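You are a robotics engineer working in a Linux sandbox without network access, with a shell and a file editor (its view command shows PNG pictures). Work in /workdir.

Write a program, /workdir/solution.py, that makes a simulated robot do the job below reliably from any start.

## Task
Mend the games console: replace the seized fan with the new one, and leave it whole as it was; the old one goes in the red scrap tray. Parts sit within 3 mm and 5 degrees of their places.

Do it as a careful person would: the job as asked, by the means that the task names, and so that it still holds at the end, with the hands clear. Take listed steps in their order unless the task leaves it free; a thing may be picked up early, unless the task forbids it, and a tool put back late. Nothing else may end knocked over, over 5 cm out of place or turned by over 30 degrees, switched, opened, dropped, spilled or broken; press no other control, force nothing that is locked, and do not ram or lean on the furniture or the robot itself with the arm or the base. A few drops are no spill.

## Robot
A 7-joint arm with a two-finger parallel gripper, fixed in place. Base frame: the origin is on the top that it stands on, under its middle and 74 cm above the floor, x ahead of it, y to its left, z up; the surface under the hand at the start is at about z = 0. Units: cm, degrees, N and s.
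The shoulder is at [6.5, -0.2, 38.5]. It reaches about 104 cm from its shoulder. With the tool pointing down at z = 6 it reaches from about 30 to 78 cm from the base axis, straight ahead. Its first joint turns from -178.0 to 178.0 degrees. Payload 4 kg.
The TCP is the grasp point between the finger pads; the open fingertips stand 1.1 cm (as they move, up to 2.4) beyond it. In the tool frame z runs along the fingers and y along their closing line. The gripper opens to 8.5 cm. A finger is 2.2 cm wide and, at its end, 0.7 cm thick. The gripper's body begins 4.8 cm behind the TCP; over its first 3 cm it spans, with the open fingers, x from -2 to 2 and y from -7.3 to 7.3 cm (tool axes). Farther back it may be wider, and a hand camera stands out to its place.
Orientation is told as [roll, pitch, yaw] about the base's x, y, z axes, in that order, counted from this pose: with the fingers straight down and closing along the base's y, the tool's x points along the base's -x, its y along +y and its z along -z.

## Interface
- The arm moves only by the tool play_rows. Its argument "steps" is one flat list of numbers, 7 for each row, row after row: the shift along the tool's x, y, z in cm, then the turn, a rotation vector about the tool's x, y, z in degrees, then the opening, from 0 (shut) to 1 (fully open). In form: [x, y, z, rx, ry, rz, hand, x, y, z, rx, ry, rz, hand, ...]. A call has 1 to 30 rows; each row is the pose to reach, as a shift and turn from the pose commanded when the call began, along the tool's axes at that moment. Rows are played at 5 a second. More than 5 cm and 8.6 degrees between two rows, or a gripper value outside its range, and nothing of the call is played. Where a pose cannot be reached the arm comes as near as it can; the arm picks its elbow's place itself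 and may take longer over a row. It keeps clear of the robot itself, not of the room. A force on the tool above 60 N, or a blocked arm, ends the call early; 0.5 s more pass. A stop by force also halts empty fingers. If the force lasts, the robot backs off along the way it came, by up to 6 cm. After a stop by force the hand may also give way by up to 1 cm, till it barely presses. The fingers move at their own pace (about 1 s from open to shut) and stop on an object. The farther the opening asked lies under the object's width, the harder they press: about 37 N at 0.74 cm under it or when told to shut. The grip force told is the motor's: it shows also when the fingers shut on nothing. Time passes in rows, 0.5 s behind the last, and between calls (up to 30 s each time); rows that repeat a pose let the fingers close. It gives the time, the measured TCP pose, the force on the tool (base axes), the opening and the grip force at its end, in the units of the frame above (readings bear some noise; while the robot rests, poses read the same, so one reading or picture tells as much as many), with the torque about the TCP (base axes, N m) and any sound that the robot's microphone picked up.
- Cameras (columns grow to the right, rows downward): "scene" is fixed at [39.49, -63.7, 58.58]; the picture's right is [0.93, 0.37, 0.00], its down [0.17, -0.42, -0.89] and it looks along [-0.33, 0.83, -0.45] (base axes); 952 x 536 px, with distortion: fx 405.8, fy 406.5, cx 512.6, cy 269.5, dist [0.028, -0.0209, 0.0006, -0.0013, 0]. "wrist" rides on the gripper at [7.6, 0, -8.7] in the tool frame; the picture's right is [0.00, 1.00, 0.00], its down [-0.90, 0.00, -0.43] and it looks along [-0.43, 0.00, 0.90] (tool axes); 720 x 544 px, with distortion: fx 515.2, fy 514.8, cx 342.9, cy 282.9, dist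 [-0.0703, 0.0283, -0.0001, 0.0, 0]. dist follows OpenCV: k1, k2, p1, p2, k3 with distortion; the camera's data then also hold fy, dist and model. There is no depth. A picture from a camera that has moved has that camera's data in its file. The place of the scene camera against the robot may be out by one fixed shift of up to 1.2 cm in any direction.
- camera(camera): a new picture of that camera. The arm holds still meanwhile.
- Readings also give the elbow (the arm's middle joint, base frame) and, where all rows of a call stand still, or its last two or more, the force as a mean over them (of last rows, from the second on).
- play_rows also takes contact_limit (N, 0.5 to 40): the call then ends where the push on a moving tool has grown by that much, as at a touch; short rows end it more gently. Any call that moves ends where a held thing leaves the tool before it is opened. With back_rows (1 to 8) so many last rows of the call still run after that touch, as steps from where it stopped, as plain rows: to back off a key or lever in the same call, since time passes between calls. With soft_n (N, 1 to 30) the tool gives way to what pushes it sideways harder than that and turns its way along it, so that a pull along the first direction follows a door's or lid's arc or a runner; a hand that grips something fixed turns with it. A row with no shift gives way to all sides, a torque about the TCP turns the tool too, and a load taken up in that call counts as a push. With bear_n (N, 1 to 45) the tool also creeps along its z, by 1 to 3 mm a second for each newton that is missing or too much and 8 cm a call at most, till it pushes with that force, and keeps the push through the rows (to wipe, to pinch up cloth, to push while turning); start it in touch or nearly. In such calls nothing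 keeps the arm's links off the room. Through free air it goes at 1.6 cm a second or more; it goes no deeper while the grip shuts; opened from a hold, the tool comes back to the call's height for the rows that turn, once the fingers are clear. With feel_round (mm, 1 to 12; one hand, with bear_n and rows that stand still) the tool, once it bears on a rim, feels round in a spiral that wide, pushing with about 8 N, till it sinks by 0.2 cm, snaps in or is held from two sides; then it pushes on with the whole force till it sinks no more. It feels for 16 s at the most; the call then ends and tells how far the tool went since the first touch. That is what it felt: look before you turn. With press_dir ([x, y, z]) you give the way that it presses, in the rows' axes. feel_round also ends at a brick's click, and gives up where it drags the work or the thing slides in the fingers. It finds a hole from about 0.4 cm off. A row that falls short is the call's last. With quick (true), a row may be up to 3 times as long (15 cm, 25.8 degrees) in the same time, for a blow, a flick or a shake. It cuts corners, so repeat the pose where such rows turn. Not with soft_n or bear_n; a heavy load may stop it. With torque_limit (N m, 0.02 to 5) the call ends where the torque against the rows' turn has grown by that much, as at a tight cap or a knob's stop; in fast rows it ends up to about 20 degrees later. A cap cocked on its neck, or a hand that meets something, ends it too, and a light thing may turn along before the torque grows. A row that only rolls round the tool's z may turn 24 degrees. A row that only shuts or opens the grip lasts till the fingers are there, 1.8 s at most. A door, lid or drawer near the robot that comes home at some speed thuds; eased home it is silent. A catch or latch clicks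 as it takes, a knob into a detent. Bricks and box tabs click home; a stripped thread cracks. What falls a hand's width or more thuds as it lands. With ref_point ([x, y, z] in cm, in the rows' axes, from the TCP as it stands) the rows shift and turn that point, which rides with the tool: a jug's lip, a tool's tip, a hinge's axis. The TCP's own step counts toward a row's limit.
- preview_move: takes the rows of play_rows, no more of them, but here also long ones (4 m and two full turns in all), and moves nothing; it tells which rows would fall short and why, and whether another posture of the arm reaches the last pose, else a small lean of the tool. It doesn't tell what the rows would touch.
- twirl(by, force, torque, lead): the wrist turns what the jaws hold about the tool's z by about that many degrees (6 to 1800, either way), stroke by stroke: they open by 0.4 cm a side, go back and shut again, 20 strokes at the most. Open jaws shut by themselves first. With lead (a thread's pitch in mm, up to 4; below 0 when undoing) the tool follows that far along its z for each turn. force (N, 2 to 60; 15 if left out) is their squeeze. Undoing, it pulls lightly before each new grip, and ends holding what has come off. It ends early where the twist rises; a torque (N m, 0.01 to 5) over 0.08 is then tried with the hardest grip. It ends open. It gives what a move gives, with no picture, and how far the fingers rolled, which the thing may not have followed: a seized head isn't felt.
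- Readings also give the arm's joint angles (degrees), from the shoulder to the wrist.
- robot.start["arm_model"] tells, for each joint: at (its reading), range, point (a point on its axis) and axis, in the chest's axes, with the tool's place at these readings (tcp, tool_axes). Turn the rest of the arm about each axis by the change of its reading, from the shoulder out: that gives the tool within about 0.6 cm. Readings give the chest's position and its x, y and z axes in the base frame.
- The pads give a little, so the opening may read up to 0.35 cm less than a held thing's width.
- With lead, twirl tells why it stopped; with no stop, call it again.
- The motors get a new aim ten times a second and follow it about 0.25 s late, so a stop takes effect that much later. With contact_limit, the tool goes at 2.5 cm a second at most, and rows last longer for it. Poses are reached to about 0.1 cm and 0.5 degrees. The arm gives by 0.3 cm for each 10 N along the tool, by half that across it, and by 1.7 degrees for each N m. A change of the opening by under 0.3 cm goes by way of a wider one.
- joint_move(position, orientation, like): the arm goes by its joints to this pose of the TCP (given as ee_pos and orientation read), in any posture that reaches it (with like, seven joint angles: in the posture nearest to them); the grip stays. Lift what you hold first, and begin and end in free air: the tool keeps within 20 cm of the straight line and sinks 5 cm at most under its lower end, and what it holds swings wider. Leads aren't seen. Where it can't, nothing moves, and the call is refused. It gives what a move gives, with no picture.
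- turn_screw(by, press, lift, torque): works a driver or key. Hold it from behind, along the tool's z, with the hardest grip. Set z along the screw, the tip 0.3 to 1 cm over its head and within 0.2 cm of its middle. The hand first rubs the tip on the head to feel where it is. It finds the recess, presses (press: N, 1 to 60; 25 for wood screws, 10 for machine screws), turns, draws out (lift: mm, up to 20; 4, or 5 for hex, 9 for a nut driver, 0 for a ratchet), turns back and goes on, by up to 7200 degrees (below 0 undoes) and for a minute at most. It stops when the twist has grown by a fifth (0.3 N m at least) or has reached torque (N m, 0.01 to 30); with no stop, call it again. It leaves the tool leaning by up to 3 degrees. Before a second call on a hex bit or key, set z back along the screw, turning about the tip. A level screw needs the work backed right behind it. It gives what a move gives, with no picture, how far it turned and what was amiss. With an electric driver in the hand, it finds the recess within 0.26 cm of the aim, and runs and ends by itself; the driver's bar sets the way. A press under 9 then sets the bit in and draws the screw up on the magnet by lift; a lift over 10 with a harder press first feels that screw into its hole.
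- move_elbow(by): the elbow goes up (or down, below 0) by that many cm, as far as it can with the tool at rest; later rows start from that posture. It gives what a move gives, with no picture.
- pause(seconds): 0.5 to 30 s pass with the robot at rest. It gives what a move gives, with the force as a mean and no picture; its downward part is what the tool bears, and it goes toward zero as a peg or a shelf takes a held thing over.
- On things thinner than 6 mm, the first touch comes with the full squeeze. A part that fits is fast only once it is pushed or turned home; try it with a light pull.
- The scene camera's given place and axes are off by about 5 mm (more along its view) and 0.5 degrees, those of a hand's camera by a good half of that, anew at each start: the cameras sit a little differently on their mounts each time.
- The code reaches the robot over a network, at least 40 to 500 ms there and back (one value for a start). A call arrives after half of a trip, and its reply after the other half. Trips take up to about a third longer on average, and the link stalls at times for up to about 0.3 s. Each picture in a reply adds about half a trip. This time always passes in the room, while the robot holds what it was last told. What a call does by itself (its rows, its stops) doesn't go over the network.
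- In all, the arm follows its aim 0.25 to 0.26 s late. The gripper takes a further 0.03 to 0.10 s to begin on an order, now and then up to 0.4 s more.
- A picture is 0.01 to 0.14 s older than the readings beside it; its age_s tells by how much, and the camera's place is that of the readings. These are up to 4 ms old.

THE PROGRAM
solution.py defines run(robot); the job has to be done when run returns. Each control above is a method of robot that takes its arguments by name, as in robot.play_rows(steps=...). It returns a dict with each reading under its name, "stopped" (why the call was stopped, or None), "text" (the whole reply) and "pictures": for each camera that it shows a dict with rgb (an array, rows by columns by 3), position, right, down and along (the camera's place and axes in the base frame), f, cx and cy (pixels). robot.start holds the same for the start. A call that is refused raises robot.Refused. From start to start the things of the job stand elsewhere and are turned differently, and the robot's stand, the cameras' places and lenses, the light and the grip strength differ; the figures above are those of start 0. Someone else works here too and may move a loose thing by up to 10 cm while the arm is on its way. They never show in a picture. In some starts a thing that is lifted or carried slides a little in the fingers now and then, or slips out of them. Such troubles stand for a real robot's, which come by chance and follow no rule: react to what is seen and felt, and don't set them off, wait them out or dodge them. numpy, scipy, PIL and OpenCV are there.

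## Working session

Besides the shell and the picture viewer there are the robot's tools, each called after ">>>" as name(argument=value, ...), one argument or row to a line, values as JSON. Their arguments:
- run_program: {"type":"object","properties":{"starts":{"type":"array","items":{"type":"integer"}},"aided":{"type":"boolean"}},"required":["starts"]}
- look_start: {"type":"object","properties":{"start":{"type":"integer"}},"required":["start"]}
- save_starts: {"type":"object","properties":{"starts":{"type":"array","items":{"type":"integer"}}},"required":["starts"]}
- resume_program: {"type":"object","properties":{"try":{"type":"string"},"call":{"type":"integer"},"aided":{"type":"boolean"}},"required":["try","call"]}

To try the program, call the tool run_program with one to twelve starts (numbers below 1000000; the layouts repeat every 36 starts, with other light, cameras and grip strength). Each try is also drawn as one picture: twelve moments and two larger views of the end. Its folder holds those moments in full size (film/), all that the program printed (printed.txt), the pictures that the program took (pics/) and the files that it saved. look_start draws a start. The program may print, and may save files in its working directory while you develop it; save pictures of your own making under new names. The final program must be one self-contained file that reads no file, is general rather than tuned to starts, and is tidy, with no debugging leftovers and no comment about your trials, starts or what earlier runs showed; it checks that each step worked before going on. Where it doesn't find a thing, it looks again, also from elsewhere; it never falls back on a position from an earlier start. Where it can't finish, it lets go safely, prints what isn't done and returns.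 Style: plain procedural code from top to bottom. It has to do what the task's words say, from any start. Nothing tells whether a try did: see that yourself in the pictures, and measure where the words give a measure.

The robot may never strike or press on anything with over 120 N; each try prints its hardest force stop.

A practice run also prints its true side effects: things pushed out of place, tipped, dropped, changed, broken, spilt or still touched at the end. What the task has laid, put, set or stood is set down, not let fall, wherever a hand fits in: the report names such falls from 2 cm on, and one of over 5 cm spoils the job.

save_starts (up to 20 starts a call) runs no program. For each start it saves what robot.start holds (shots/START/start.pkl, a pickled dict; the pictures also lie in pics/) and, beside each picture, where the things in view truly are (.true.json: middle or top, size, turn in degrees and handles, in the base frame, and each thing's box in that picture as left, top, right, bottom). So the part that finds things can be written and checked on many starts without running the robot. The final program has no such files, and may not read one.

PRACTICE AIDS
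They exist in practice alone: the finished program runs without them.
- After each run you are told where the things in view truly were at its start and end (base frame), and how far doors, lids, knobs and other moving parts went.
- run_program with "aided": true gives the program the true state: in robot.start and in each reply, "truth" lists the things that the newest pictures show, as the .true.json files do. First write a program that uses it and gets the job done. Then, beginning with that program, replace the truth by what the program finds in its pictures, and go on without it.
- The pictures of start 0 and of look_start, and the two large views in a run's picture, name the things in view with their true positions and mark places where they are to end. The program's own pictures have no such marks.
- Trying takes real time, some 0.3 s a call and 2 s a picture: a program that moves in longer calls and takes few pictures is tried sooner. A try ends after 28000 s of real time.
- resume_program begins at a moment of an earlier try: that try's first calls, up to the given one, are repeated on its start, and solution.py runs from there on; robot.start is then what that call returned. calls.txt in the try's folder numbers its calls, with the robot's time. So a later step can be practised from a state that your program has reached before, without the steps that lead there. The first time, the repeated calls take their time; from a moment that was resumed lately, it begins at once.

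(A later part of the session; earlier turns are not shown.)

```bash
cd /workdir && sed -n 1,420p solution.py
```

```text
"""Replace the seized fan of the games console.

Lengths are in cm and angles in degrees; poses are 4 x 4 matrices. The console's frame lies on the
bench under the middle of the lid, with x towards the vent and y towards the back. A fan's x axis
points out of its sticker. Everything is found and lined up with the wrist camera.
"""
from itertools import product
from types import SimpleNamespace

import cv2
import numpy as np
from numpy.linalg import inv, norm
from scipy.spatial.transform import Rotation

# What is known at present: the last readings, what the hand holds, the parts' poses and the map of the bench.
now = SimpleNamespace()


class Setback(Exception):
    """A step did not come off."""


# ---------------------------------------------------------------- geometry

def shift(x=0.0, y=0.0, z=0.0):
    pose = np.eye(4)
    pose[:3, 3] = x, y, z
    return pose


def turn(x=0.0, y=0.0, z=0.0):
    pose = np.eye(4)
    pose[:3, :3] = Rotation.from_rotvec([x, y, z], degrees=True).as_matrix()
    return pose


def nudge(change):
    return shift(*change[:3]) @ turn(*change[3:])


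def difference(start, end):
    """The shift and rotation vector that lead from one pose to another, in the first one's axes."""
    step = inv(start) @ end
    return np.r_[step[:3, 3], Rotation.from_matrix(step[:3, :3]).as_rotvec(degrees=True)]


def near(first, second, distance, angle):
    change = difference(first, second)
    return norm(change[:3]) < distance and norm(change[3:]) < angle


def placed(pose, points):
    return np.asarray(points) @ pose[:3, :3].T + pose[:3, 3]


def heading(pose):
    return np.degrees(np.arctan2(pose[1, 0], pose[0, 0]))


def lean(pose):
    """How far a hand at this pose is from pointing straight down."""
    return np.degrees(np.arccos(np.clip(-pose[2, 2], -1, 1)))


def corners(xs, ys, zs):
    return np.array(list(product(xs, ys, zs)), float)


def filled(boxes, pitch=0.6):
    """Points that fill the given boxes, each given by its x, y and z range."""
    return np.vstack([corners(*(np.linspace(a, b, int(abs(b - a) / pitch) + 2) for a, b in box)) for box in boxes])


def rectangle(x, y, z, length, width):
    return corners((x - length / 2, x + length / 2), (y - width / 2, y + width / 2), (z,))


def open_box(x, y, wall, floor, rim):
    """The floor and the four walls of a box that reaches so far to either side."""
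    walls = [((side * x, side * (x - wall)), (-y, y), (0, rim)) for side in (-1, 1)]
    walls += [((-x, x), (side * y, side * (y - wall)), (0, rim)) for side in (-1, 1)]
    return [((-x, x), (-y, y), (0, floor))] + walls


def disc(x, y, z, radius, sides=16):
    angles = np.arange(sides) * 2 * np.pi / sides
    return np.c_[x + radius * np.cos(angles), y + radius * np.sin(angles), np.full(sides, z)]


# ---------------------------------------------------------------- the parts and the hand

# Colours are weights on a picture's red, green and blue, and on a fourth layer that marks what is brown.
DARK, LIGHT, BROWN = (-.33, -.34, -.33, 0), (.33, .34, .33, 0), (0, 0, 0, 1)
YELLOW, RED, BLUE = (.5, .5, -1, 0), (1, -.5, -.5, 0), (-.5, -.5, 1, 0)

# How far to either side of an outline its edge is sought, in pixels, round after round.
WIDE_SEARCH, ANY = (24, 16, 10, 7, 4, 3, 2, 2), np.inf

# An outline is a convex set of points, the colour in which its inside exceeds its surround, and
# the widest search (pixels) in which it is not mistaken for a neighbour.
LID_OUTLINES = [(rectangle(0, -4, 7.7, 6, 2.4), YELLOW, ANY), (disc(-6, -4.2, 7.75, 0.9), RED, ANY),
                (disc(6, -4.2, 7.75, 0.9), DARK, ANY), (rectangle(0, 0.5, 9.32, 8.2, 1.2), DARK, ANY),
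                (rectangle(0, 0, 7.6, 17.6, 13.6), LIGHT, ANY)]
SHIELD_OUTLINES = [(rectangle(-0.4, -2.9, 5.5, 3.8, 2), YELLOW, ANY), (rectangle(0.05, 0, 5.5, 14.5, 9.6), LIGHT, ANY)]
SHIELD_OUTLINES += [(disc(x, y, 5.5, 0.17, 6), DARK, 4) for x in (-4.8, -4, -3.2, 2, 2.8, 3.6, 4.4, 5.2, 6)
                    for y in np.arange(-2.4, 2.5, 0.8)]
TRAY_SHAPE = np.vstack([disc(x, y, z, 0.6) for x, y, z in corners((-4.9, 4.9), (-3.9, 3.9), (0, 2.5))])
FAN_SHAPE = np.vstack([disc(y, z, x, 0.35)[:, [2, 0, 1]]
                       for x, y, z in corners((-0.6, 0.6), (-1.65, 1.65), (-1.65, 1.65))])

# The room that a thing takes up, as boxes with their x, y and z ranges.
LID_BOXES = [((-8.8, 8.8), (-6.8, 6.8), (3.2, 7.8)), ((-4.7, 4.7), (-1.2, 2.2), (7.7, 9.3))]
SHIELD_BOXES = [((-7.3, 7.3), (-4.8, 4.8), (4.6, 5.6)), ((-1.6, 1.6), (-0.1, 0.1), (5.5, 7.2))]
FAN_BOXES = [((-0.6, 0.6), (-2, 2), (-2, 2))]
TRAY_BOXES = open_box(5.5, 4.5, 0.4, 0.4, 2.5)
POSTS = [((x - 0.4, x + 0.4), (y - 0.4, y + 0.4), (0, 6.2)) for x in (-6.2, 2.6) for y in (-3.8, 3.8)]
GUIDES = [((5.3, 7.1), (y - 0.4, y + 0.4), (0, 3.3)) for y in (-1.9, 1.9)]
CAPACITORS = [((4.9, 6.7), (y - 0.3, y + 0.3), (0, 2.7)) for y in (-4.8, 4.8)]
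FOOT, HEAT_SINK = ((-10, 10), (-7.5, 7.5), (0, 1.3)), ((-4.1, 0.2), (-2.1, 2.1), (0, 3.3))
CASE_BOXES = open_box(8.8, 6.8, 0.6, 1.5, 3.8) + POSTS + GUIDES + CAPACITORS + [FOOT, HEAT_SINK]

SHOULDER = np.array([6.0, 0.0, 38.5])
LEFT_BEARING = 75  # Farther to the left, the elbow of the raised arm comes near the robot's body.
DOWN = turn(y=180)
CAMERA = shift(7.6, 0, -8.7) @ turn(y=-25.5) @ turn(z=90)

# A grip is the hand's pose in the part's axes. The lid is held by its slot, the shield by its tab, and a fan
# by two edges, also off its middle, or by its faces; each at various slants, the usual one first.
SLANTS = [shift(z=abs(slant) / 55) @ turn(y=slant) @ DOWN for slant in (8, 20, -5, 32, -17)]
LID_GRIPS = [shift(0, 0.5, 7.85) @ slant @ shift(z=-2.3) for slant in SLANTS]
SHIELD_GRIPS = [shift(z=5.7) @ slant @ shift(z=-2.4) for slant in SLANTS]
FAN_GRIP = shift(z=2.7) @ DOWN
FAN_GRIPS = [(FAN_GRIP, 4.0)]
FAN_GRIPS += [(turn(y=slant) @ shift(z=np.interp(abs(slant), (0, 55, 90), (2.7, 2.55, 1.95))) @ DOWN, 4.0)
              for slant in (-70, -45, -20, 20, 40, 55, 70, 90)]
FAN_GRIPS += [(turn(y=90) @ shift(aside, 0, 1.95) @ DOWN, 4.0) for aside in (-1.2, -0.6, 0.6, 1.2)]
FAN_GRIPS += [(turn(x=slant) @ turn(z=90) @ shift(z=2.7 + abs(slant) / 90) @ DOWN, 1.2) for slant in (-22, 0, 22, 45)]

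# A fan on the bench stands on an edge, is let go so nearly upright that it settles on one, or lies on a face.
STANDING = [shift(z=2) @ turn(x=quarter) for quarter in (0, 90, 180, 270)]
TEETERING = [shift(z=0.07) @ turn(y=tilt) @ side for tilt in (-10, 10) for side in STANDING]
LYING = [shift(z=0.6) @ turn(y=side) for side in (90, -90)]

HAND_BODY = [((-3.8, 3.8), (-4.3, 4.3), (-13, -6.5)), ((-4.7, 4.7), (-4.7, 4.7), (-32, -12)),
             ((6, 10.4), (-1.7, 1.7), (-12.3, -8)), ((-6.5, -3.5), (-2.2, 2.2), (-13, -8.5)),
             ((3, 8.5), (-4.8, 4.8), (-18, -13.5)), ((-6.5, 6.5), (-6.5, 6.5), (-37, -26))]


def finger_boxes(width):
    half, tip = width / 2, np.interp(width, (0, 3.4, 5.5, 8.5), (2.4, 2.3, 2.0, 1.1))
    boxes = [(1.1, half, half + 0.75, tip - 3.75, tip), (1.1, half, half + 1.5, tip - 3.75, tip - 0.8),
             (1.4, half, half + 2.7, tip - 6.2, tip - 3.6), (2.0, 0, 0.55 * half + 5, -9, tip - 4.8)]
    return [((-x, x), (side * a, side * b), (back, front)) for side in (-1, 1) for x, a, b, back, front in boxes]


def hand_points(width):
    return np.vstack([filled(finger_boxes(width)), filled(HAND_BODY, 2.0)])


# ---------------------------------------------------------------- moving the arm

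def hand():
    pose = shift(*now.reading['ee_pos'])
    pose[:3, :3] = Rotation.from_euler('xyz', now.reading['orientation'], degrees=True).as_matrix()
    return pose @ DOWN


def polar(pose):
    """A hand pose as bearing, radius and height about the arm's foot, two leans, and the spin of the wrist."""
    x, y = pose[:2, 3] - SHOULDER[:2]
    bearing = np.degrees(np.arctan2(y, x))
    angles = Rotation.from_matrix((turn(z=-bearing) @ pose @ turn(x=180))[:3, :3]).as_euler('XYZ', degrees=True)
    return np.array([bearing, np.hypot(x, y), pose[2, 3], angles[0], -angles[1], angles[2]])


def from_polar(bearing, radius, height, sideways, outward, spin):
    return (shift(*SHOULDER[:2]) @ turn(z=bearing) @ shift(radius, 0, height) @ turn(x=sideways) @ turn(y=-outward)
            @ turn(z=spin) @ turn(x=180))


def arm_for(pose):
    """With the elbow up: the wrist's distance from the shoulder, its backward bend, and the last joint's angle."""
    wrist = placed(pose, (0, 0, -30.95)) - SHOULDER
    stretch, side = norm(wrist), np.cross((0, 0, 1), wrist) / norm(wrist[:2])
    bend = np.arccos(np.clip((stretch ** 2 + 31.43 ** 2 - 42.08 ** 2) / (2 * stretch * 31.43), -1, 1))
    hinge = np.cross(Rotation.from_rotvec(side * bend).apply(wrist / stretch), pose[:3, 2])
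    back = -hinge @ side
    hinge += max(0, 0.1 + back) * side
    return stretch, back, np.degrees(np.arctan2(hinge @ pose[:3, 0], -hinge @ pose[:3, 1]))


def reachable(pose):
    stretch, back, roll = arm_for(pose)
    return 27 < stretch < 72.3 and back < 0.25 and abs(roll) < 145


def holds(width):
    return max(width - 0.5, 0.1) < now.reading['gripper_width'] < width + 0.35


def play(path, **options):
    """Take the hand through the poses. Tells whether it went all the way without being stopped.

    Where the arm halts to keep clear of its own body, it is asked again, to find another place for its elbow.
    """
    halts = 0
    while path:
        start = hand()
        rows = [np.r_[difference(start, pose), now.opening / 8.5] for pose in path[:20]]
        now.reading = now.robot.play_rows(steps=np.ravel(rows).tolist(), **options)
        now.sounds += now.reading['text']
        stop = now.reading['stopped'] or ''
        if now.held:
            now.held.pose = hand() @ now.in_hand
            if not holds(now.width) or 'left the tool' in stop:
                lost, now.held = now.held, None
                lost.sure = False
                raise Setback(f'the {lost.name} slipped out of the fingers')
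        if not stop:
            path = path[20:]
        elif "robot's body" in stop and halts < 8:
            halts += 1
            path = path[np.argmin([norm(difference(hand(), pose) / (5, 5, 5, 8.6, 8.6, 8.6)) for pose in path[:20]]):]
        else:
            return False
    return True


def line(start, end, step):
    change = difference(start, end)
    count = int(max(norm(change[:3]) / step, norm(change[3:]) / 7.5)) + 1
    return [start @ nudge(change * (k + 1) / count) for k in range(count)]


def move(goal, step=2.0, **options):
    return play(line(hand(), goal, step), **options)


def set_fingers(opening):
    now.opening = opening
    play([hand()] * 2)


# ---------------------------------------------------------------- pictures

def view_of(picture, width):
    view = SimpleNamespace(lens=picture, image=picture['rgb'].astype(np.float32), told=shift(*picture['position']))
    view.told[:3, :3] = Rotation.from_matrix(np.c_[picture['right'], picture['down'], picture['along']]).as_matrix()
    view.hand = view.told @ inv(CAMERA)
    covered = np.zeros(view.image.shape[:2], np.uint8)
    for box in finger_boxes(width):
        cv2.fillConvexPoly(covered, cv2.convexHull(project(view, placed(view.hand, corners(*box))).astype(np.int32)), 1)
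    view.clear = 1 - cv2.dilate(covered, np.ones((7, 7), np.uint8))
    view.image = np.dstack([view.image, cv2.GaussianBlur(np.float32(100) * coloured(view, BROWN), (0, 0), 1)])
    return view


def look():
    return view_of(now.robot.camera(camera='wrist')['pictures']['wrist'], now.reading['gripper_width'])


def project(view, points, mount=None):
    lens = view.lens
    seen = placed(inv(view.told @ (now.mount if mount is None else mount)), points)
    x, y = seen[..., 0] / np.maximum(seen[..., 2], 0.5), seen[..., 1] / np.maximum(seen[..., 2], 0.5)
    k1, k2, p1, p2, k3 = lens['dist']
    r2 = np.minimum(x * x + y * y, 1.5)
    gain = 1 + r2 * (k1 + r2 * (k2 + r2 * k3)) + 2 * (p1 * y + p2 * x)
    return np.stack([lens['f'] * (x * gain + p2 * r2) + lens['cx'], lens['fy'] * (y * gain + p1 * r2) + lens['cy']], -1)


def rays(view, pixels):
    """The camera's place, and the directions in which it sees these pixels."""
    lens, camera = view.lens, view.told @ now.mount
    matrix = np.array([[lens['f'], 0, lens['cx']], [0, lens['fy'], lens['cy']], [0, 0, 1]])
    flat = cv2.undistortPoints(np.asarray(pixels, float).reshape(-1, 1, 2), matrix, np.asarray(lens['dist'], float))
    return camera[:3, 3], np.c_[flat[:, 0], np.ones(len(flat))] @ camera[:3, :3].T


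def at_height(view, pixels, height):
    eye, directions = rays(view, pixels)
    return eye + directions * (height - eye[2]) / np.minimum(directions[:, 2:], -0.05)


def sample(image, pixels):
    """The image's values at a row or a grid of pixels; zero outside it."""
    grid = np.asarray(pixels, np.float32).reshape(-1, pixels.shape[-2], 2)
    return cv2.remap(image, grid, None, cv2.INTER_LINEAR).reshape(pixels.shape[:-1] + image.shape[2:])


def tints(view):
    """Logarithms of red over green, blue over green and brightness, against the white of the lid."""
    red, green, blue = np.log((cv2.GaussianBlur(view.image[..., :3], (0, 0), 1) + 3) / now.white).transpose(2, 0, 1)
    return red - green, blue - green, (red + green + blue) / 3


def coloured(view, colour):
    """The pixels that have the colour of the new fan or of the seized one."""
    red, blue, light = tints(view)
    if colour == BLUE:
        mask = (blue - red > 0.7) & (blue > 0.25)
    else:
        mask = (light < -0.6) & (red - blue > 0.11) & (red > 0.04) & (red < 0.5) & (blue > -0.7)
    return cv2.dilate(cv2.erode(view.clear * mask, np.ones((3, 3), np.uint8)), np.ones((5, 5), np.uint8))


def blobs(mask, least):
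    mask = cv2.morphologyEx(mask.astype(np.uint8), cv2.MORPH_CLOSE, np.ones((5, 5), np.uint8))
    found = cv2.findContours(mask, cv2.RETR_EXTERNAL, cv2.CHAIN_APPROX_NONE)[0]
    return [contour[:, 0] for contour in found if cv2.contourArea(contour) > least]


def box_around(points):
    """The level pose, length and width of the smallest rectangle round the points."""
    (x, y), (length, width), angle = cv2.minAreaRect(points[:, :2].astype(np.float32))
    return shift(x, y) @ turn(z=angle + 90 * (length < width)), max(length, width), min(length, width)


# ---------------------------------------------------------------- fitting outlines to pictures

def edges(view, pose, outlines, search):
    """Points along the outlines as this view has them, each with the nearby edge of the right colour."""
    rows = []
    for points, colour, widest in outlines:
        if search <= widest:
            pixels = project(view, placed(pose, points))
            ring = cv2.convexHull(pixels.astype(np.float32), returnPoints=False)[:, 0]
            after = np.roll(ring, -1)
            along = pixels[after] - pixels[ring]
            lengths = norm(along, axis=1) + 1e-9
            count = int(np.clip(lengths.sum() / 5, 5, 90))
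            spots = np.interp((np.arange(count) + 0.5) / count * lengths.sum(), np.r_[0, np.cumsum(lengths)],
                              np.arange(len(ring) + 1))
            side, share = spots.astype(int), spots[:, None] % 1
            rows.append(np.c_[points[ring[side]] * (1 - share) + points[after[side]] * share,
                              along[side, ::-1] * (1, -1) / lengths[side, None], np.tile(colour, (count, 1))])
    points, normals, colours = np.hsplit(np.vstack(rows), (3, 5))
    pixels = project(view, placed(pose, points))
    steps = np.arange(-search - 1.5, search + 1.6, 0.5)
    tracks = pixels[:, None] + steps[:, None] * normals[:, None]
    strips = sample(view.image, tracks)
    profiles = np.einsum('ijk,ik->ij', strips, colours)
    drops = profiles[:, :-4] - profiles[:, 4:]
    best = 1 + (drops[:, 1:-1] * (1 - 0.5 * (steps[3:-3] / search) ** 2)).argmax(1)
    before, peak, behind = (drops[np.arange(len(best)), best + k] for k in (-1, 0, 1))
    gaps = steps[best + 2] + 0.25 * np.clip((behind - before) / np.maximum(2 * peak - before - behind, 1e-6), -2, 2)
    visible = sample(view.clear, tracks).min(1) > 0
    found = peak > 2.5 + 0.05 * strips[..., :3].mean((1, 2))
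    return SimpleNamespace(points=points[visible], normals=normals[visible], gaps=gaps[visible], found=found[visible],
                           pixels=(pixels + gaps[:, None] * normals)[visible], colours=colours[visible])


def fit(outlines, pose, views, play, searches=WIDE_SEARCH, axes=None, mount_play=None):
    """Shift and turn the pose, within about that play, till the outlines lie on the pictures' edges.

    The play counts in the pose's own axes unless others are given. With mount_play the camera's place on
    the wrist is corrected too. Returns the pose and the share of the outlines that the pictures bear out.
    """
    spread = np.r_[play, () if mount_play is None else mount_play]
    change, mount, axes = np.zeros(len(spread)), now.mount, pose if axes is None else axes

    def moved(trial):
        return axes @ nudge(trial[:6]) @ inv(axes) @ pose

    def misses(trial):
        tried, camera = moved(trial), mount if mount_play is None else mount @ nudge(trial[6:])
        return np.concatenate([((project(view, placed(tried, e.points), camera) - e.pixels) * e.normals).sum(1)[e.found]
                               for view, e in zip(views, matches)])

    for search in searches:
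        matches = [edges(view, moved(change), outlines, search) for view in views]
        miss = misses(change)
        if len(miss) < 12:
            return pose, 0.0
        slopes = np.array([misses(change + step) - miss for step in np.eye(len(change)) * 1e-3]).T / 1e-3
        step = np.zeros(len(change))
        for scale in np.maximum(0.5, np.array([1, 0.5, 0.25, 0.25]) * search):
            weighted = slopes.T / (scale ** 2 + (miss + slopes @ step) ** 2) * min(1, 100 / len(miss))
            step = -np.linalg.solve(weighted @ slopes + np.diag(spread ** -2.0), weighted @ miss + change / spread ** 2)
        change += step
        if mount_play is not None:
            now.mount = mount @ nudge(change[6:])
    good = np.concatenate([e.found & (abs(e.gaps) < 1.2) for e in matches])
    colours = np.vstack([e.colours for e in matches])
    shares = [good[(colours == colour).all(1)].sum() / ((colours == colour).all(1).sum() + 3)
              for colour in np.unique(colours, axis=0)]
    return moved(change), float(np.mean(shares))


def overlap(first, second):
    """The area that the convex hulls of two sets of pixels share, against the area that they cover."""
    first, second = cv2.convexHull(np.float32(first)), cv2.convexHull(np.float32(second))
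    shared = cv2.intersectConvexConvex(first, second)[0]
    return shared / (cv2.contourArea(first) + cv2.contourArea(second) - shared)


def find_by_label(outlines, views):
    """The best match of a lid or shield, level or leaning, starting from each yellow patch that could be its label."""
    label = outlines[0][0]
    middle, (length, width, _) = label.mean(0), np.ptp(label, axis=0)
    tilts = [np.eye(4)] + [turn(*axis) for angle in (15, 28, 40) for axis in disc(0, 0, 0, angle, 12)]
    best = None, 0.0
    for view in views:
        red, blue, _ = tints(view)
        for contour in blobs((blue < -0.4) & (red + blue < -0.35) & (abs(red) < 0.3), 120):
            eye, directions = rays(view, contour)
            guesses = []
            for tilt in tilts:
                flat = directions @ tilt[:3, :3]
                flat /= np.maximum(-flat[:, 2:], 0.05)
                spot, seen_length, seen_width = box_around(flat)
                distance = length / seen_length
                spot = shift(*eye) @ tilt @ shift(*spot[:2, 3] * distance, -distance) @ turn(z=heading(spot))
                area = cv2.contourArea(cv2.convexHull(np.float32(flat[:, :2] * distance)))
                misfit = abs(seen_width * distance / width - 1) + 1 - area / (length * seen_width * distance)
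                if misfit < 0.35 and -4 < spot[2, 3] < 14:
                    guesses.append((misfit * (tilt is not tilts[0]), spot))
            for (_, spot), flip in product(sorted(guesses, key=lambda guess: guess[0])[:6], (0, 180)):
                guess = spot @ turn(z=flip) @ shift(*-middle)
                found = fit(outlines, guess, [view], (2, 2, 2, 6, 6, 8), (20, 14, 10, 6, 4, 3, 2, 2), spot)
```

```bash
cd /workdir && sed -n 420,830p solution.py
```

```text
                found = fit(outlines, guess, [view], (2, 2, 2, 6, 6, 8), (20, 14, 10, 6, 4, 3, 2, 2), spot)
                best = max(best, found, key=lambda result: result[1])
                if best[1] > 0.85:
                    return best
    return best


# ---------------------------------------------------------------- the map of the bench

CELL = 0.25
BENCH = corners(np.arange(-30, 50, CELL), np.arange(-45, 35, CELL), (0,)).reshape(320, 320, 3)


def cells(points):
    return np.clip(np.round((placed(inv(now.console), points) - BENCH[0, 0])[..., :2] / CELL), 0, 319).astype(int)


def round_patch(radius):
    return cv2.getStructuringElement(cv2.MORPH_ELLIPSE, (2 * int(radius / CELL) + 1,) * 2)


def map_bench(views, middle=(0, 0, 0), radius=np.inf):
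    """Note which cells around the middle are bare bench in one of the views."""
    points = placed(now.console, BENCH)
    seen, bare = np.zeros((2, 320, 320), bool)
    for view in views:
        red, blue, _ = tints(view)
        like_bench = np.hypot(red - now.bench_tint[0], blue - now.bench_tint[1]) < 0.16
        pixels = project(view, points)
        seen |= sample(view.clear, pixels) > 0
        bare |= sample(view.clear * like_bench, pixels) > 0
    fresh = seen & (norm(points[..., :2] - np.asarray(middle)[:2], axis=2) < radius)
    now.taken[fresh] = cv2.medianBlur(np.uint8(~bare), 3)[fresh]


def footprint(points):
    ring = cv2.convexHull(cells(points)[:, ::-1].astype(np.int32))
    return cv2.fillConvexPoly(np.zeros_like(now.taken), ring, 1)


def terrain(without=None, margin=0.0, unknown=1.9):
    """The height of things on the bench. Unknown ones count as low if narrow, as tall if wide or off the map.

    A wide thing slopes up from its rim. Behind the console it may be a leaning card, whose ends are sheer.
    """
    heights, known = np.zeros((320, 320), np.float32), np.zeros_like(now.taken)
    for part in now.parts:
        for box in part.boxes if part.pose is not None and part is not now.held else ():
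            points = placed(part.pose, corners(*box))
            if part is without:
                known |= cv2.dilate(footprint(points), round_patch(0.5))
            else:
                known |= footprint(points)
                heights = np.maximum(heights, footprint(points) * np.float32(points[:, 2].max()))
    regions = cv2.connectedComponents(1 - now.taken)[1]
    open_bench = regions == np.bincount(regions[regions > 0], minlength=2)[1:].argmax() + 1
    wide = cv2.morphologyEx(~open_bench & (1 - known), cv2.MORPH_OPEN, round_patch(5))
    depth = np.cumsum(wide * (BENCH[..., 1] > 7.5), axis=1, dtype=np.float32)
    depth = wide * cv2.dilate(depth, np.ones((int(12 / CELL), 1), np.uint8))
    rising = np.minimum(2 * CELL * np.maximum(depth, cv2.distanceTransform(wide, cv2.DIST_L2, 3)), 27)
    rising[[0, -1]] = rising[:, [0, -1]] = 27
    narrow = np.float32(unknown) * (now.taken > known)
    return cv2.dilate(np.maximum.reduce([heights, rising, narrow]), round_patch(margin))


def load_points():
    """Points of the hand and of what it holds, in the hand's axes."""
    if not now.held:
        return hand_points(now.opening)
    return np.vstack([hand_points(now.width), placed(now.in_hand, filled(now.held.boxes))])


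def headroom(pose, points, heights):
    points = placed(pose, points)
    return (points[:, 2] - heights[tuple(cells(points).T)]).min()


def regain_posture():
    """Rise above everything and bring the arm back to its usual posture: elbow up, wrist unwound."""
    unwind = now.reading['joint angles'][6] / 8
    move(shift(z=8) @ hand() @ turn(z=unwind))
    bearing, *_, spin = polar(hand())
    bearing = min(bearing, LEFT_BEARING)
    move(from_polar(bearing, 50, 42, 0, 10, spin - unwind))
    pose = from_polar(bearing, 50, 42, 0, 10, 0) @ DOWN
    angles = Rotation.from_matrix(pose[:3, :3]).as_euler('xyz', degrees=True)
    if hand()[2, 3] > 36:
        now.reading = now.robot.joint_move(position=pose[:3, 3].tolist(), orientation=angles.tolist(),
                                           like=[float(bearing), 20, 0, 80, 0, 70, 0])


def travel(goal):
    """Swing the hand round to the goal, just high enough to pass over everything on the way."""
    start, heights, points = hand(), terrain(margin=1.25), load_points()
    first, last = polar(start), polar(goal)
    first[5] += 360 * round((now.reading['joint angles'][6] - first[5]) / 360)
    last[5] += 360 * round((arm_for(goal)[2] - last[5]) / 360)
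    change = last - first
    count = int(max(norm(goal[:3, 3] - start[:3, 3]) / 2.2, norm(change[3:]) / 6, abs(change[0] + change[5]) / 6)) + 2
    path = [from_polar(*(first + change * share)) for share in np.linspace(0, 1, count)]
    needs = np.array([1.2 - headroom(pose, points, heights) for pose in path])
    lifts = [max(0, (needs - 1.5 * np.maximum(abs(np.arange(count) - k) - 1, 0)).max()) for k in range(count)]
    stations = [start] + [shift(z=lift) @ pose for lift, pose in zip(lifts, path)] + [goal]
    rows = [pose for a, b in zip(stations, stations[1:]) if not near(a, b, 0.01, 0.1)
            for pose in line(a, b, 2.5 if now.held else 4.0)]
    stage = 8 if max(lean(start), lean(goal)) > 36 else 20
    for done in range(0, len(rows), stage):
        _, _, elbow_swing, _, _, wrist_bend, _ = now.reading['joint angles']
        if abs(elbow_swing) > 25 and abs(wrist_bend) > 20 and (done or not now.held):
            now.reading = now.robot.move_elbow(by=20)
        if not play(rows[done:done + stage]):
            break
    if not near(hand(), goal, 1.0, 4):
        now.taken |= footprint(disc(*goal[:3, 3], 2))
        regain_posture()
        raise Setback('the hand did not get to its place')


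def viewpoint(target, distance, spin, outward=0.0, raised=5.0):
    """The hand pose whose camera has the target at this distance, that many degrees above the picture's middle."""
    camera = from_polar(*polar(shift(*target) @ DOWN)[:3], 0, outward, spin) @ shift(*-CAMERA[:3, 3]) @ CAMERA
    return camera @ turn(x=raised) @ shift(z=-distance) @ turn(x=-raised) @ inv(CAMERA)


def look_at(target, distance, spins, raised=5.0):
    """One view of the target for each spin of the wrist, from as near as there is room."""
    now.opening = 0 if now.held else 8.5
    views, heights, points = [], terrain(margin=1.25), load_points()
    for spin in sorted(spins, reverse=bool(polar(hand())[5] > 0)):
        for extra, outward in product((0, 4, 8, 14, 22), (0, 10, 20, 30)):
            pose = viewpoint(target, distance + extra, spin, outward, raised)
            if reachable(pose) and headroom(pose, points, heights) > 1.2:
                travel(pose)
                views.append(look())
                break
    return views or [look()]


# ---------------------------------------------------------------- finding things

def find_console():
    """Sweep the camera along the bench till it sees the lid."""
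    bearing, radius, _, *angles = polar(hand())
    start = min(bearing, LEFT_BEARING)
    move(from_polar(start, radius, 39, *angles))
    for outward, swing in product((35, 15), (0, -35, 35, -70, 70, -105, 105)):
        travel(from_polar(np.clip(start + swing, -165, 165), 48, 39, 0, outward, 0))
        now.reading = now.robot.move_elbow(by=20)
        found, share = find_by_label(LID_OUTLINES, [look()])
        if share > 0.65 and abs(found[2, 3]) < 2:
            return shift(*found[:2, 3]) @ turn(z=heading(found))
    raise Setback('the console was not found')


def learn_colours(views):
    """Take the lid's top as white, and the commonest tint in front of the console as the bench's."""
    top = placed(now.console, filled([((-7, 7), (3.5, 6), (7.7, 7.7)), ((-8, -5.5), (-2, 6), (7.7, 7.7))]))
    colours = np.vstack([sample(view.image, project(view, top))[:, :3] for view in views])
    colours = colours[(colours.max(1) < 250) & (colours.min(1) > 60)]
    if len(colours) > 20:
        now.white = np.float32(np.median(colours / colours[:, 1:2], axis=0) * np.median(colours[:, 1]))
    front = placed(now.console, filled([((-10, 30), (-30, -10), (0, 0))], 1))
    seen = [sample(np.dstack(tints(view)[:2]), project(view, front))[sample(view.clear, project(view, front)) > 0]
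            for view in views]
    now.bench_tint = np.median(np.vstack(seen), axis=0)


def survey():
    """Look straight down on the working area from four places, and map it."""
    views, now.opening = [], 0 if now.held else 8.5
    for x, y in ((0, 8), (24, 8), (24, -20), (0, -20)):
        travel(viewpoint(placed(now.console, (x, y, 0)), 48, 0, 25.5, 0))
        views.append(look())
    if now.bench_tint is None:
        learn_colours(views)
    map_bench(views)
    return views


def calibrate():
    """From several sides, measure the console's place and the camera's place on the wrist together."""
    middle = placed(now.console, (0, 0, 7.7))
    views = look_at(middle, 27, (-110, -40, 40, 110))
    pose, share = fit(LID_OUTLINES, now.console, views, (1, 1, .03, .03, .03, 3), (20, 12, 8, 5, 3, 2, 2, 2),
                      mount_play=(.4, .4, .4, .4, .4, .4))
    if share < 0.7:
        raise Setback('the console could not be measured')
    now.console = shift(*pose[:2, 3]) @ turn(z=heading(pose))


def find_tray(views):
    """The pose of the red patch that is most nearly as large as the tray's rim, if there is one."""
    best, least = None, 2.5
    for view in views:
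        for contour in blobs(tints(view)[0] > 0.45, 1500):
            pose, length, width = box_around(at_height(view, contour, 2.3))
            if abs(length - 11) + abs(width - 9) < least:
                best, least = pose, abs(length - 11) + abs(width - 9)
    return best


def fan_spots(fan, views):
    """Up to three places where the views show much of the fan's colour, the likeliest first."""
    points = placed(now.console, BENCH + (0, 0, 2))
    votes = np.mean([sample(np.float32(coloured(view, fan.colour)), project(view, points)) for view in views], axis=0)
    votes = cv2.GaussianBlur(votes, (0, 0), 2 / CELL) * (terrain(fan) < 10)
    spots = []
    while len(spots) < 3 and votes.max() > 0.012:
        spots.append(points[np.unravel_index(votes.argmax(), votes.shape)])
        votes[norm(points - spots[-1], axis=2) < 7] = 0
    return spots


def sticker_evidence(pose, views):
    """Positive if the views bear out that the yellow sticker is on the side of the pose's x axis."""
    evidence = 0.0
    for view, side in product(views, (-1, 1)):
        eye = (inv(pose) @ view.told)[:3, 3]
        hub = project(view, placed(pose, disc(0, 0, 0.55 * side, 0.45)[:, [2, 0, 1]]))
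        yellow = (sample(tints(view)[1], hub) < -0.45).mean()
        evidence += side * max(0, side * eye[0] / norm(eye) - 0.15) * (yellow - 0.25)
    return evidence


def fit_fan(fan, spot, views):
    """The fan's pose near this spot, however it stands, leans or lies, and how well that covers its colour."""
    matrix, vector, sights = 0.01 * np.eye(3), 0.01 * spot, []
    for view in views:
        patches = [patch for patch in blobs(coloured(view, fan.colour), 150)
                   if norm(at_height(view, patch, spot[2]).mean(0) - spot) < 4]
        if patches:
            sights.append((view, np.vstack(patches)))
            eye, (ray,) = rays(view, cv2.minAreaRect(np.vstack(patches))[0])
            across = np.eye(3) - np.outer(ray, ray) / (ray @ ray)
            matrix, vector = matrix + across, vector + across @ eye
    if len(sights) < 2:
        return None, 0.0
    middle, turns, misfit = np.linalg.solve(matrix, vector), Rotation.random(4000, 0), 0
    for view, pixels in sights:
        eye, ring = rays(view, pixels)
        directions = disc(0, 0, 0, 1) @ np.linalg.svd([middle - eye])[2][::-1]
        widths = np.ptp(ring @ directions.T * norm(middle - eye) ** 2 / (ring @ (middle - eye))[:, None], axis=0)
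        own = abs(directions @ turns.as_matrix())
        misfit += abs(own @ (1.2, 3.3, 3.3) + 0.7 * norm(own[..., 1:], axis=2) - widths).sum(1)
    guesses = [shift(*middle) @ turn(*vector) for vector in turns.as_rotvec(degrees=True)[misfit.argsort()[:12]]]
    pose = max((fit(fan.outlines, guess, views, (1, 1, 1, 15, 15, 15), WIDE_SEARCH[1:]) for guess in guesses),
               key=lambda result: result[1])[0]
    if pose[2, 3] < 0.8:
        pose = shift(*pose[:2, 3], 0.6) @ turn(z=heading(pose @ turn(z=90))) @ turn(z=-90) @ turn(y=-90)
    cover = np.mean([overlap(pixels, project(view, placed(pose, FAN_SHAPE))) for view, pixels in sights])
    return pose @ turn(z=180 * (sticker_evidence(pose, views) < 0)), cover


def search(part):
    """Find a part anew: first round the place where it was last, then from above the whole bench."""
    last, part.pose = part.pose, None
    try:
        nearby = last is not None and examine(part, look_at((*last[:2, 3], 3), 36, (-50, 50)))
        if not nearby and not examine(part, survey()):
            raise Setback(f'the {part.name} was not found')
    finally:
        part.pose = last if part.pose is None else part.pose


def examine(part, views):
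    """Look closely wherever the views seem to show the part. Tells whether it was found."""
    if part.colour:
        return any(examine_fan(part, spot) for spot in fan_spots(part, views))
    pose, share = find_by_label(part.outlines, views)
    if share > 0.4:
        views = look_at((pose @ part.grips[0])[:3, 3], 28, (-70, 0, 70))
        pose, share = fit(part.outlines, pose, views, (2, 2, 2, 10, 10, 5))
    if share > 0.6:
        part.pose, part.sure = pose, True
    return share > 0.6


def examine_fan(fan, spot):
    views = look_at(spot, 20, (-100, 0, 100))
    pose, cover = fit_fan(fan, spot, views)
    if cover > 0.65:
        fan.pose, fan.sure = pose, True
        map_bench(views, spot, 7)
    return cover > 0.65


def confirm(part):
    """Check with a new picture that the part is where it is thought to be, and refine its pose."""
    play = (0.5, 0.5, 0.01, 0.05, 0.05, 4) if part.colour else (0.5, 0.5, 0.15, 1, 1, 4)
    pose, share = fit(part.outlines, part.pose, [look()], play, axes=shift(*part.pose[:3, 3]))
    part.sure = share > (0.3 if part.colour else 0.5) and near(pose, part.pose, 0.6 if part.colour else 1.2, 10)
    if not part.sure:
        raise Setback(f'the {part.name} is not where it was')
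    part.pose = pose


# ---------------------------------------------------------------- taking and putting

def back_off():
    move(hand() @ shift(z=-4))


def let_go():
    now.held = None
    set_fingers(now.width + now.gap)
    back_off()


def take(part, grip, width, gap=1.6, by_eye=True):
    """Grip the part where it is that wide, coming in with the fingers open by the gap more."""
    now.opening, now.width, now.gap = width + gap, width, gap
    travel(part.pose @ grip @ shift(z=-4))
    if by_eye:
        confirm(part)
    move(part.pose @ grip @ shift(z=-4))
    if move(part.pose @ grip @ shift(z=-0.8), 0.5, contact_limit=4):
        move(part.pose @ grip, 0.4, contact_limit=4)
    if not near(hand(), part.pose @ grip, 0.45, 4):
        part.sure = False
        back_off()
        raise Setback(f'the fingers met something beside the {part.name}')
    if not part.colour:
        confirm(part)
        part.home = part.pose if part.home is None else part.home
    set_fingers(0)
    if not holds(width):
        part.sure = False
        let_go()
        raise Setback(f'the fingers missed the {part.name}')
    now.held, now.in_hand = part, inv(hand()) @ part.pose
    now.taken[cv2.dilate(footprint(placed(part.pose, corners(*part.boxes[0]))), round_patch(0.75)) > 0] = 0


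def check_hold():
    """See how the part sits in the fingers now: it may have slid or swung between the pads."""
    part, views, play, axes = now.held, [look()], (0.5, 0.1, 0.5, 1, 5, 1), hand()
    pose, share = fit(part.outlines, part.pose, views, play, (8, 5, 4, 3, 2, 2, 2), axes)
    if share < 0.75:
        guesses = [axes @ shift(x, 0, z + 1.5) @ turn(y=swing) @ shift(z=-1.5) @ now.in_hand
                   for x, z, swing in product((-0.6, 0, 0.6), (0, 0.7), (-10, 0, 10))]
        slid = [fit(part.outlines, guess, views, play, axes=axes) for guess in guesses]
        pose, share = max([(pose, share + 0.1)] + slid, key=lambda result: result[1])
    if share > 0.5 and not (part.colour and near(pose, part.pose, 0.12, 1.3)):
        part.pose, now.in_hand = pose, inv(axes) @ pose
    return share > 0.5


def hand_for(goal, above=0.0):
    """The hand pose that holds the part so far above the goal."""
    return shift(z=above) @ goal @ inv(now.in_hand)


def height_over(goal):
    return (now.held.pose - goal)[2, 3]


def set_down(goal):
    """Lower the held part till it rests at the goal, and let it go."""
    part = now.held
    travel(hand_for(goal, 2.5))
    check_hold()
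    move(hand_for(goal, 2.0))
    if move(hand_for(goal, 0.7), 0.5, contact_limit=3) or move(hand_for(goal, 0.7), 0.25, contact_limit=2):
        move(hand_for(goal, -0.8), 0.25, contact_limit=2)
    if height_over(goal) > 0.7:
        now.taken |= footprint(placed(goal, corners(*part.boxes[0])))
        move(hand_for(goal, height_over(goal) + 2))
        raise Setback(f'something is in the way of the {part.name}')
    part.pose = goal
    let_go()


def free_spots(length, width, room, towards):
    """Level poses where a rectangle has that much bare bench round it, the nearest to a point first."""
    heights, points = terrain(), placed(now.console, BENCH)
    for part in now.parts:
        if part.colour and part.pose is not None and not now.held.colour:
            heights[norm(points[..., :2] - part.pose[:2, 3], axis=2) < 4.5] = 4
    gaps = CELL * cv2.distanceTransform(np.pad(np.uint8(heights[1:-1, 1:-1] == 0), 1), cv2.DIST_L2, 5)
    gaps = cv2.erode(gaps, np.ones((int(length / CELL), int(width / CELL)), np.uint8))
    spots = points[::8, ::8][gaps[::8, ::8] >= room]
    return [shift(*spot) @ turn(z=heading(now.console)) for spot in spots[norm(spots - towards, axis=1).argsort()]]


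def parking_place(part):
    """The pose on free bench in which the lid or shield can wait: in easy reach, and best before the console.

    The lid goes well out from the arm's foot, to leave the nearer bench to the shield.
    """
    (left, right), (front, back), (foot, _) = part.boxes[0]
    points, heights, towards = hand_points(now.width), terrain(margin=1.25), now.console
    if part.boxes is LID_BOXES:
        bearing, radius, *_ = polar(now.console @ shift(y=-16) @ DOWN)
        towards = from_polar(bearing, max(radius, 64), 0, 0, 0, 0)
    for room, nearest, rearmost in ((3, 41, 5), (1.5, 39, 5), (3, 41, np.inf), (1.5, 36, np.inf)):
        for spot in free_spots(right - left, back - front, room, towards[:3, 3]):
            handy = arm_for(hand_for(spot, 5 - foot))[0] < 71 and polar(spot @ DOWN)[1] > nearest
            if handy and difference(now.console, spot)[1] < rearmost:
                if room_for(hand_for(spot, -foot), points, heights) > 0:
                    return spot @ shift(z=-foot)
    raise Setback(f'there is no room for the {part.name}')


# ---------------------------------------------------------------- getting hold of a fan

def effort(pose):
    """How awkward a hand pose is; infinite if the hand cannot come in to it."""
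    if lean(pose) > 58 or not reachable(pose) or not reachable(pose @ shift(z=-4)):
        return np.inf
    return lean(pose) + 0.1 * abs(arm_for(pose)[2])
```

```bash
cd /workdir && sed -n 830,1160p solution.py; ls runs/046_start3046; cat runs/046_start3046/printed.txt; sed -n 130,190p runs/046_start3046/calls.txt | cut -c1-170; cat runs/046_start3046/pics/141_wrist.json
```

```text
def room_for(pose, points, heights):
    return min(headroom(pose, points, heights), headroom(pose @ shift(z=-4), points, heights))


def best_grip(fan):
    """The fan's pose, with its top chosen to suit, and the grip, width and gap that serve best where it is.

    Also tells whether that grip is doubtful: short of room, or one that has failed before.
    """
    safe, bare, options = terrain(fan, 0.25), terrain(fan, unknown=0.6), []
    for (grip, width), quarter, flip in product(FAN_GRIPS, (0, 90, 180, 270), (0, 180)):
        pose, grip = fan.pose @ turn(x=quarter), turn(z=flip) @ grip
        cost = effort(pose @ grip) + 0.3 * lean(grip)
        if fan.colour == BLUE:
            cost += 60 * (not ready_to_seat(grip)) + 60 * (lean(grip) > 56)
        failures = sum(near(pose @ grip, tried, 0.7, 12) for tried in now.failed_grips)
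        for gap in (1.6, 0.8) if cost < np.inf else ():
            points = hand_points(width + gap)
            doubt = 150 * failures - 300 * np.clip(room_for(pose @ grip, points, bare), -1, 0)
            tight = 80 * (room_for(pose @ grip, points, safe) < 0.1) + 20 * (gap < 1)
            options.append((cost + doubt + tight, (pose, grip, width, gap, True), doubt > 60))
    if not options:
        fan.sure = False
        raise Setback(f'the {fan.name} is out of reach')
    return min(options, key=lambda option: option[0])[1:]


def square_up(x, y, skew):
    """Press on a fan that has fallen on the board, and slide it flat and square before the middle of the guides."""
    spin = min((-90, 90), key=lambda spin: effort(now.console @ shift(x, y, 5) @ turn(z=spin) @ DOWN))
    touch, now.opening = now.console @ shift(x, y, 5) @ turn(z=spin + skew / 2) @ DOWN, 1.4
    travel(touch @ shift(z=-4.5))
    move(touch @ shift(z=0.6), 0.25, contact_limit=2)
    press(4, 4)
    for goal, twist in ((shift(3.1), 0), (shift(3.3), -skew / 2)):
        goal = shift(z=hand()[2, 3]) @ now.console @ goal @ turn(z=spin + twist) @ DOWN
        move(goal, 0.06, bear_n=4)
    back_off()


def choose_grip(fan):
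    """How to take the fan. Between the heat sink, the posts and the guides it may first have to be moved."""
    for _ in range(4):
        choice, doubtful = best_grip(fan)
        inside = inv(now.console) @ fan.pose
        (x, y, z), skew = inside[:3, 3], (heading(inside @ turn(z=90)) + 45) % 90 - 45
        if np.hypot(x - 3, y) > 2.2 or z > 2.5 and not doubtful:
            break
        if z < 2.5 and abs(y) < 0.25 and abs(skew) < 12:
            pose = now.console @ shift(x, y, 2) @ turn(y=-90 * np.sign(inside[2, 0]))
            tips = now.console @ shift((3.7, 3.55, 3.85)[len(now.failed_grips) % 3], y, 1.85) @ turn(y=10)
            goal = min((tips @ shift(z=2.1) @ turn(z=spin) @ DOWN for spin in (0, 180)), key=effort)
            return pose, inv(pose) @ goal, 4.0, 1.1, False
        fan.sure = False
        square_up(x, y, skew * (z < 2.5))
        search(fan)
    return choice


def ready_to_seat(grip):
    return near(grip, FAN_GRIP, 1.5, 15)


def take_fan(fan, pose, grip, width, gap, by_eye):
    fan.pose = pose
    now.failed_grips.append(pose @ grip)
    take(fan, grip, width, gap, by_eye)
    now.failed_grips.pop()


def rests(spot, yaws, heights, sides=STANDING + LYING):
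    """The poses in which the held fan can be left on one of these sides at the spot, the easiest first."""
    goals = [spot @ turn(z=yaw) @ side for side in sides if lean(hand_for(side)) < 58 for yaw in yaws]
    points, heights = hand_points(now.width + now.gap), np.where(heights > 0, heights, -0.4)
    goals = [goal for goal in goals if effort(hand_for(goal)) < np.inf]
    goals = [goal for goal in goals if room_for(hand_for(goal), points, heights) > 0]
    return sorted(goals, key=lambda goal: effort(hand_for(goal)))


def staging_place(fan):
    """A pose on free bench where the held fan can be left for a better grip: standing, if the hand can do that."""
    heights, points, front = terrain(margin=0.75), hand_points(5.6), placed(now.console, (15, -12, 0))
    for room, sides in ((4, STANDING), (2.5, TEETERING), (7, LYING), (3, LYING)):
        for spot in [spot for spot in free_spots(1, 1, room, front) if 38 < polar(spot @ DOWN)[1] < 70]:
            for goal in rests(spot, range(0, 360, 20), heights, sides):
                regrip = shift(*goal[:3, 3]) @ turn(z=heading(goal)) @ FAN_GRIP
                if sides is LYING or effort(regrip) < 13 and room_for(regrip, points, heights) > 0.1:
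                    return goal
    raise Setback(f'there is no room to turn the {fan.name}')


def put_aside(part):
    set_down(staging_place(part) if part.colour else parking_place(part))
    if part.colour:
        part.sure = False
        examine_fan(part, part.pose[:3, 3])


# ---------------------------------------------------------------- fitting parts

def press(force, rows, **options):
    play([hand()] * rows, bear_n=force, press_dir=(-hand()[2, :3]).tolist(), **options)


def seat(goal, entry):
    """Line the held part up by eye over the goal and lower it in. Tells whether it went home."""
    for above in (1.1, 0.7, 0.35):
        if not check_hold():
            return False
        move(hand_for(goal, entry + above), 0.5)
    if move(hand_for(goal, entry - 0.4), 0.25, contact_limit=3):
        move(hand_for(goal, -0.5), 0.3, contact_limit=3)
    if height_over(goal) > 0.2:
        press(6, 10, soft_n=1)
    return height_over(goal) < 0.3


def insert(entry):
    """Bring the held part into its home, which it enters from the given height; try round about if it catches."""
    part, home = now.held, now.held.home
    if arm_for(hand_for(home, entry + 1.5))[0] < 72.6 and lean(hand_for(home)) < 25:
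        travel(hand_for(home, entry + 1.5))
        for x, y in ((0, 0), (0, 0), (0.15, 0), (-0.15, 0), (0, 0.15), (0, -0.15)):
            if seat(home @ shift(x, y), entry):
                return
            move(shift(z=entry + 1.5 - height_over(home)) @ hand(), 0.7)
    put_aside(part)
    part.sure = False
    raise Setback(f'the {part.name} does not go into its place')


def check_home(part):
    views = [look()]
    pose, share = fit(part.outlines, part.home, views, (0.3, 0.3, 0.3, 2, 2, 2), (5, 3, 2, 2))
    part.pose, part.sure = part.home, share > 0.5 and near(pose, part.home, 0.3, 3)
    if part.colour and sticker_evidence(pose, views) < 0:
        part.sure = False
    if not part.sure:
        raise Setback(f'the {part.name} does not sit right in its place')


# ---------------------------------------------------------------- the steps of the job

def prepare(case, lid, shield, old_fan, new_fan, tray):
    """Find and measure everything before anything is opened."""
    now.console = lid.pose = find_console()
    views = survey()
    calibrate()
    map_bench(views)
    case.pose = lid.pose = shield.pose = now.console
    old_fan.pose = old_fan.home = new_fan.home = now.console @ shift(6.2, 0, 3.4)
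    tray.pose = find_tray(views)
    if tray.pose is None:
        raise Setback('the tray was not found')
    if not examine(new_fan, views):
        search(new_fan)


def stand_ready(fan):
    """Regrip the new fan till it can be taken from above with its sticker away from the camera. Returns that grip."""
    for _ in range(5):
        if now.held:
            put_aside(fan)
        if not fan.sure:
            search(fan)
        choice = choose_grip(fan)
        if ready_to_seat(choice[1]):
            return choice
        take_fan(fan, *choice)
    raise Setback(f'the {fan.name} could not be turned the right way round')


def fetch(cover):
    if not now.held:
        if not cover.sure:
            search(cover)
        grips = [grip for grip in cover.grips if effort(cover.pose @ grip) < np.inf]
        take(cover, (grips or cover.grips)[0], cover.width)


def park(part):
    fetch(part)
    put_aside(part)


def locate_tray(tray):
    """Look for the tray where it was, then from higher up, then all over the bench. Returns the views."""
    for distance in (34, 50, None):
        views = look_at(tray.pose[:3, 3], distance, (0,), 15) if distance else survey()
        pose = find_tray(views)
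        if pose is not None:
            tray.pose, tray.sure = pose, True
            return views
    raise Setback('the tray was not found')


def in_tray(point, tray):
    x, y, z = placed(inv(tray.pose), point)
    return abs(x) < 4.6 and abs(y) < 3.6 and z < 2.9


def scrap(fan, tray):
    """Lift the seized fan out and set it down in the tray."""
    if not now.held and fan.sure and fan.pose is fan.home:
        take(fan, FAN_GRIP, 4.0, by_eye=False)
    elif not now.held:
        search(fan)
        locate_tray(tray)
        if in_tray(fan.pose[:3, 3], tray):
            return
        take_fan(fan, *choose_grip(fan))
    if not tray.sure:
        locate_tray(tray)
    goals = rests(tray.pose @ shift(z=0.4), (0, 90, 180, 270), terrain(margin=0.25))
    if not goals:
        put_aside(fan)
        raise Setback(f'the {fan.name} needs another grip')
    travel(hand_for(goals[0], 3.3))
    confirm(tray)
    set_down(goals[0])
    if not any(in_tray(spot, tray) for spot in fan_spots(fan, locate_tray(tray))):
        raise Setback(f'the {fan.name} is not in the tray')


def fit_new_fan(fan):
    """Seat the new fan with its sticker to the vent, bringing it in from that side and not over the board."""
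    if not now.held or not ready_to_seat(inv(now.in_hand)):
        take_fan(fan, *stand_ready(fan))
    if placed(inv(fan.home), fan.pose[:3, 3])[0] < 7:
        travel(hand_for(fan.home @ shift(x=7), 3.5))
    insert(1.95)
    let_go()
    check_home(fan)


def recheck(cover, beneath, refit):
    """After a mishap with the lid or shield, clear it off the case and see to the part that lies beneath."""
    search(cover)
    if norm(cover.pose[:2, 3] - now.console[:2, 3]) < 15:
        park(cover)
    now.opening = beneath.width + 1.6
    travel(beneath.home @ beneath.grips[0] @ shift(z=-4))
    try:
        check_home(beneath)
    except Setback:
        persist(refit, beneath)


def fit_shield(shield, fan=None):
    if fan and not shield.sure:
        recheck(shield, fan, fit_new_fan)
    fetch(shield)
    insert(0.8)
    let_go()
    check_home(shield)


def fit_lid(lid, shield):
    if not lid.sure:
        recheck(lid, shield, fit_shield)
    fetch(lid)
    now.sounds = ''
    insert(0.8)
    for force in (16, 20, 26):
        if 'snap' not in now.sounds:
            press(force, 8, soft_n=2)
    let_go()
    check_home(lid)
    if 'snap' not in now.sounds:
        lid.sure = False
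        raise Setback('the lid does not snap home')


def persist(step, *parts):
    """Carry out a step, beginning it anew after a setback."""
    for tries_left in range(7, -1, -1):
        try:
            return step(*parts)
        except (Setback, now.robot.Refused) as setback:
            if not tries_left:
                raise
            print('Trying again:', setback)


def withdraw():
    """Set down whatever is still held, and lift the hand clear."""
    try:
        if now.held:
            put_aside(now.held)
    except (Setback, now.robot.Refused):
        if now.held:
            now.held = None
            move(shift(z=-hand()[2, 3]) @ hand(), 0.4, contact_limit=3)
            let_go()
    move(shift(z=max(0, 24 - hand()[2, 3])) @ hand())


def new_part(name, boxes, outlines=None, grips=None, width=None, colour=None):
    return SimpleNamespace(name=name, boxes=boxes, outlines=outlines, grips=grips, width=width, colour=colour,
                           pose=None, home=None, sure=True)


def run(robot):
    case, tray = new_part('case', CASE_BOXES), new_part('tray', TRAY_BOXES, [(TRAY_SHAPE, RED, ANY)])
    lid = new_part('lid', LID_BOXES, LID_OUTLINES, LID_GRIPS, 3.4)
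    shield = new_part('shield', SHIELD_BOXES, SHIELD_OUTLINES, SHIELD_GRIPS, 0.2)
    old_fan = new_part('seized fan', FAN_BOXES, [(FAN_SHAPE, BROWN, ANY)], [FAN_GRIP], 4.0, BROWN)
    new_fan = new_part('new fan', FAN_BOXES, [(FAN_SHAPE, BLUE, ANY)], [FAN_GRIP], 4.0, BLUE)
    vars(now).update(robot=robot, reading=robot.start, opening=8.5, held=None, sounds='', failed_grips=[],
                     mount=np.eye(4), white=np.float32([200, 200, 200]), bench_tint=None, console=np.eye(4),
                     taken=np.ones((320, 320), np.uint8), parts=[case, lid, shield, old_fan, new_fan, tray])
    steps = [('find the console, the tray and the new fan', prepare, *now.parts),
             ('stand the new fan ready', stand_ready, new_fan),
             ('take the lid off', park, lid),
             ('take the shield off', park, shield),
             ('put the seized fan in the tray', scrap, old_fan, tray),
             ('seat the new fan', fit_new_fan, new_fan),
             ('put the shield back', fit_shield, shield, new_fan),
             ('put the lid back', fit_lid, lid, shield)]
    try:
        while steps:
            persist(*steps[0][1:])
            steps.pop(0)
        print('The console is mended and closed; the seized fan is in the tray.')
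    except (Setback, robot.Refused) as trouble:
        print(f'Stopped: {trouble}. Not done:', '; '.join(step[0] for step in steps))
    withdraw()
calls.txt
film
film.png
pics
printed.txt
solution.py
Trying again: the lid is not where it was
Trying again: the lid was not found
The console is mended and closed; the seized fan is in the tray.
130 211.8 s play_rows
131 212.0 s camera
132 215.3 s play_rows
133 215.5 s camera
134 219.1 s play_rows
135 219.2 s camera
136 223.5 s play_rows
137 223.7 s camera
138 229.3 s play_rows
139 229.5 s camera
140 232.6 s play_rows
141 232.8 s camera
142 236.1 s play_rows
143 236.2 s camera
144 240.5 s play_rows
145 240.7 s camera
146 246.0 s play_rows
147 246.2 s camera
148 247.9 s move_elbow
149 251.1 s play_rows
150 251.3 s camera
151 254.6 s play_rows
152 254.7 s camera
153 258.6 s play_rows
154 258.9 s camera
155 262.5 s play_rows
156 262.7 s camera
157 263.8 s play_rows
158 265.9 s play_rows
159 267.2 s play_rows
160 267.4 s camera
161 269.1 s play_rows
162 273.6 s play_rows
163 273.9 s camera
164 274.9 s play_rows
165 275.1 s camera
166 276.2 s play_rows
167 276.3 s camera
168 277.6 s play_rows
169 278.9 s play_rows
170 280.3 s play_rows
171 282.6 s play_rows
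172 284.5 s play_rows
173 285.8 s play_rows
174 286.0 s camera
175 288.0 s play_rows
{"position": [12.35, 71.29, 36.81], "right": [0.6727, -0.7399, -0.0069], "down": [-0.6664, -0.6099, 0.4289], "along": [-0.3216, -0.2839, -0.9033], "f": 515.2, "cx": 342.9, "cy": 282.9, "fy": 514.8, "dist": [-0.0703, 0.0283, -0.0001, 0.0, 0], "model": "radial", "age_s": 0.036}
```

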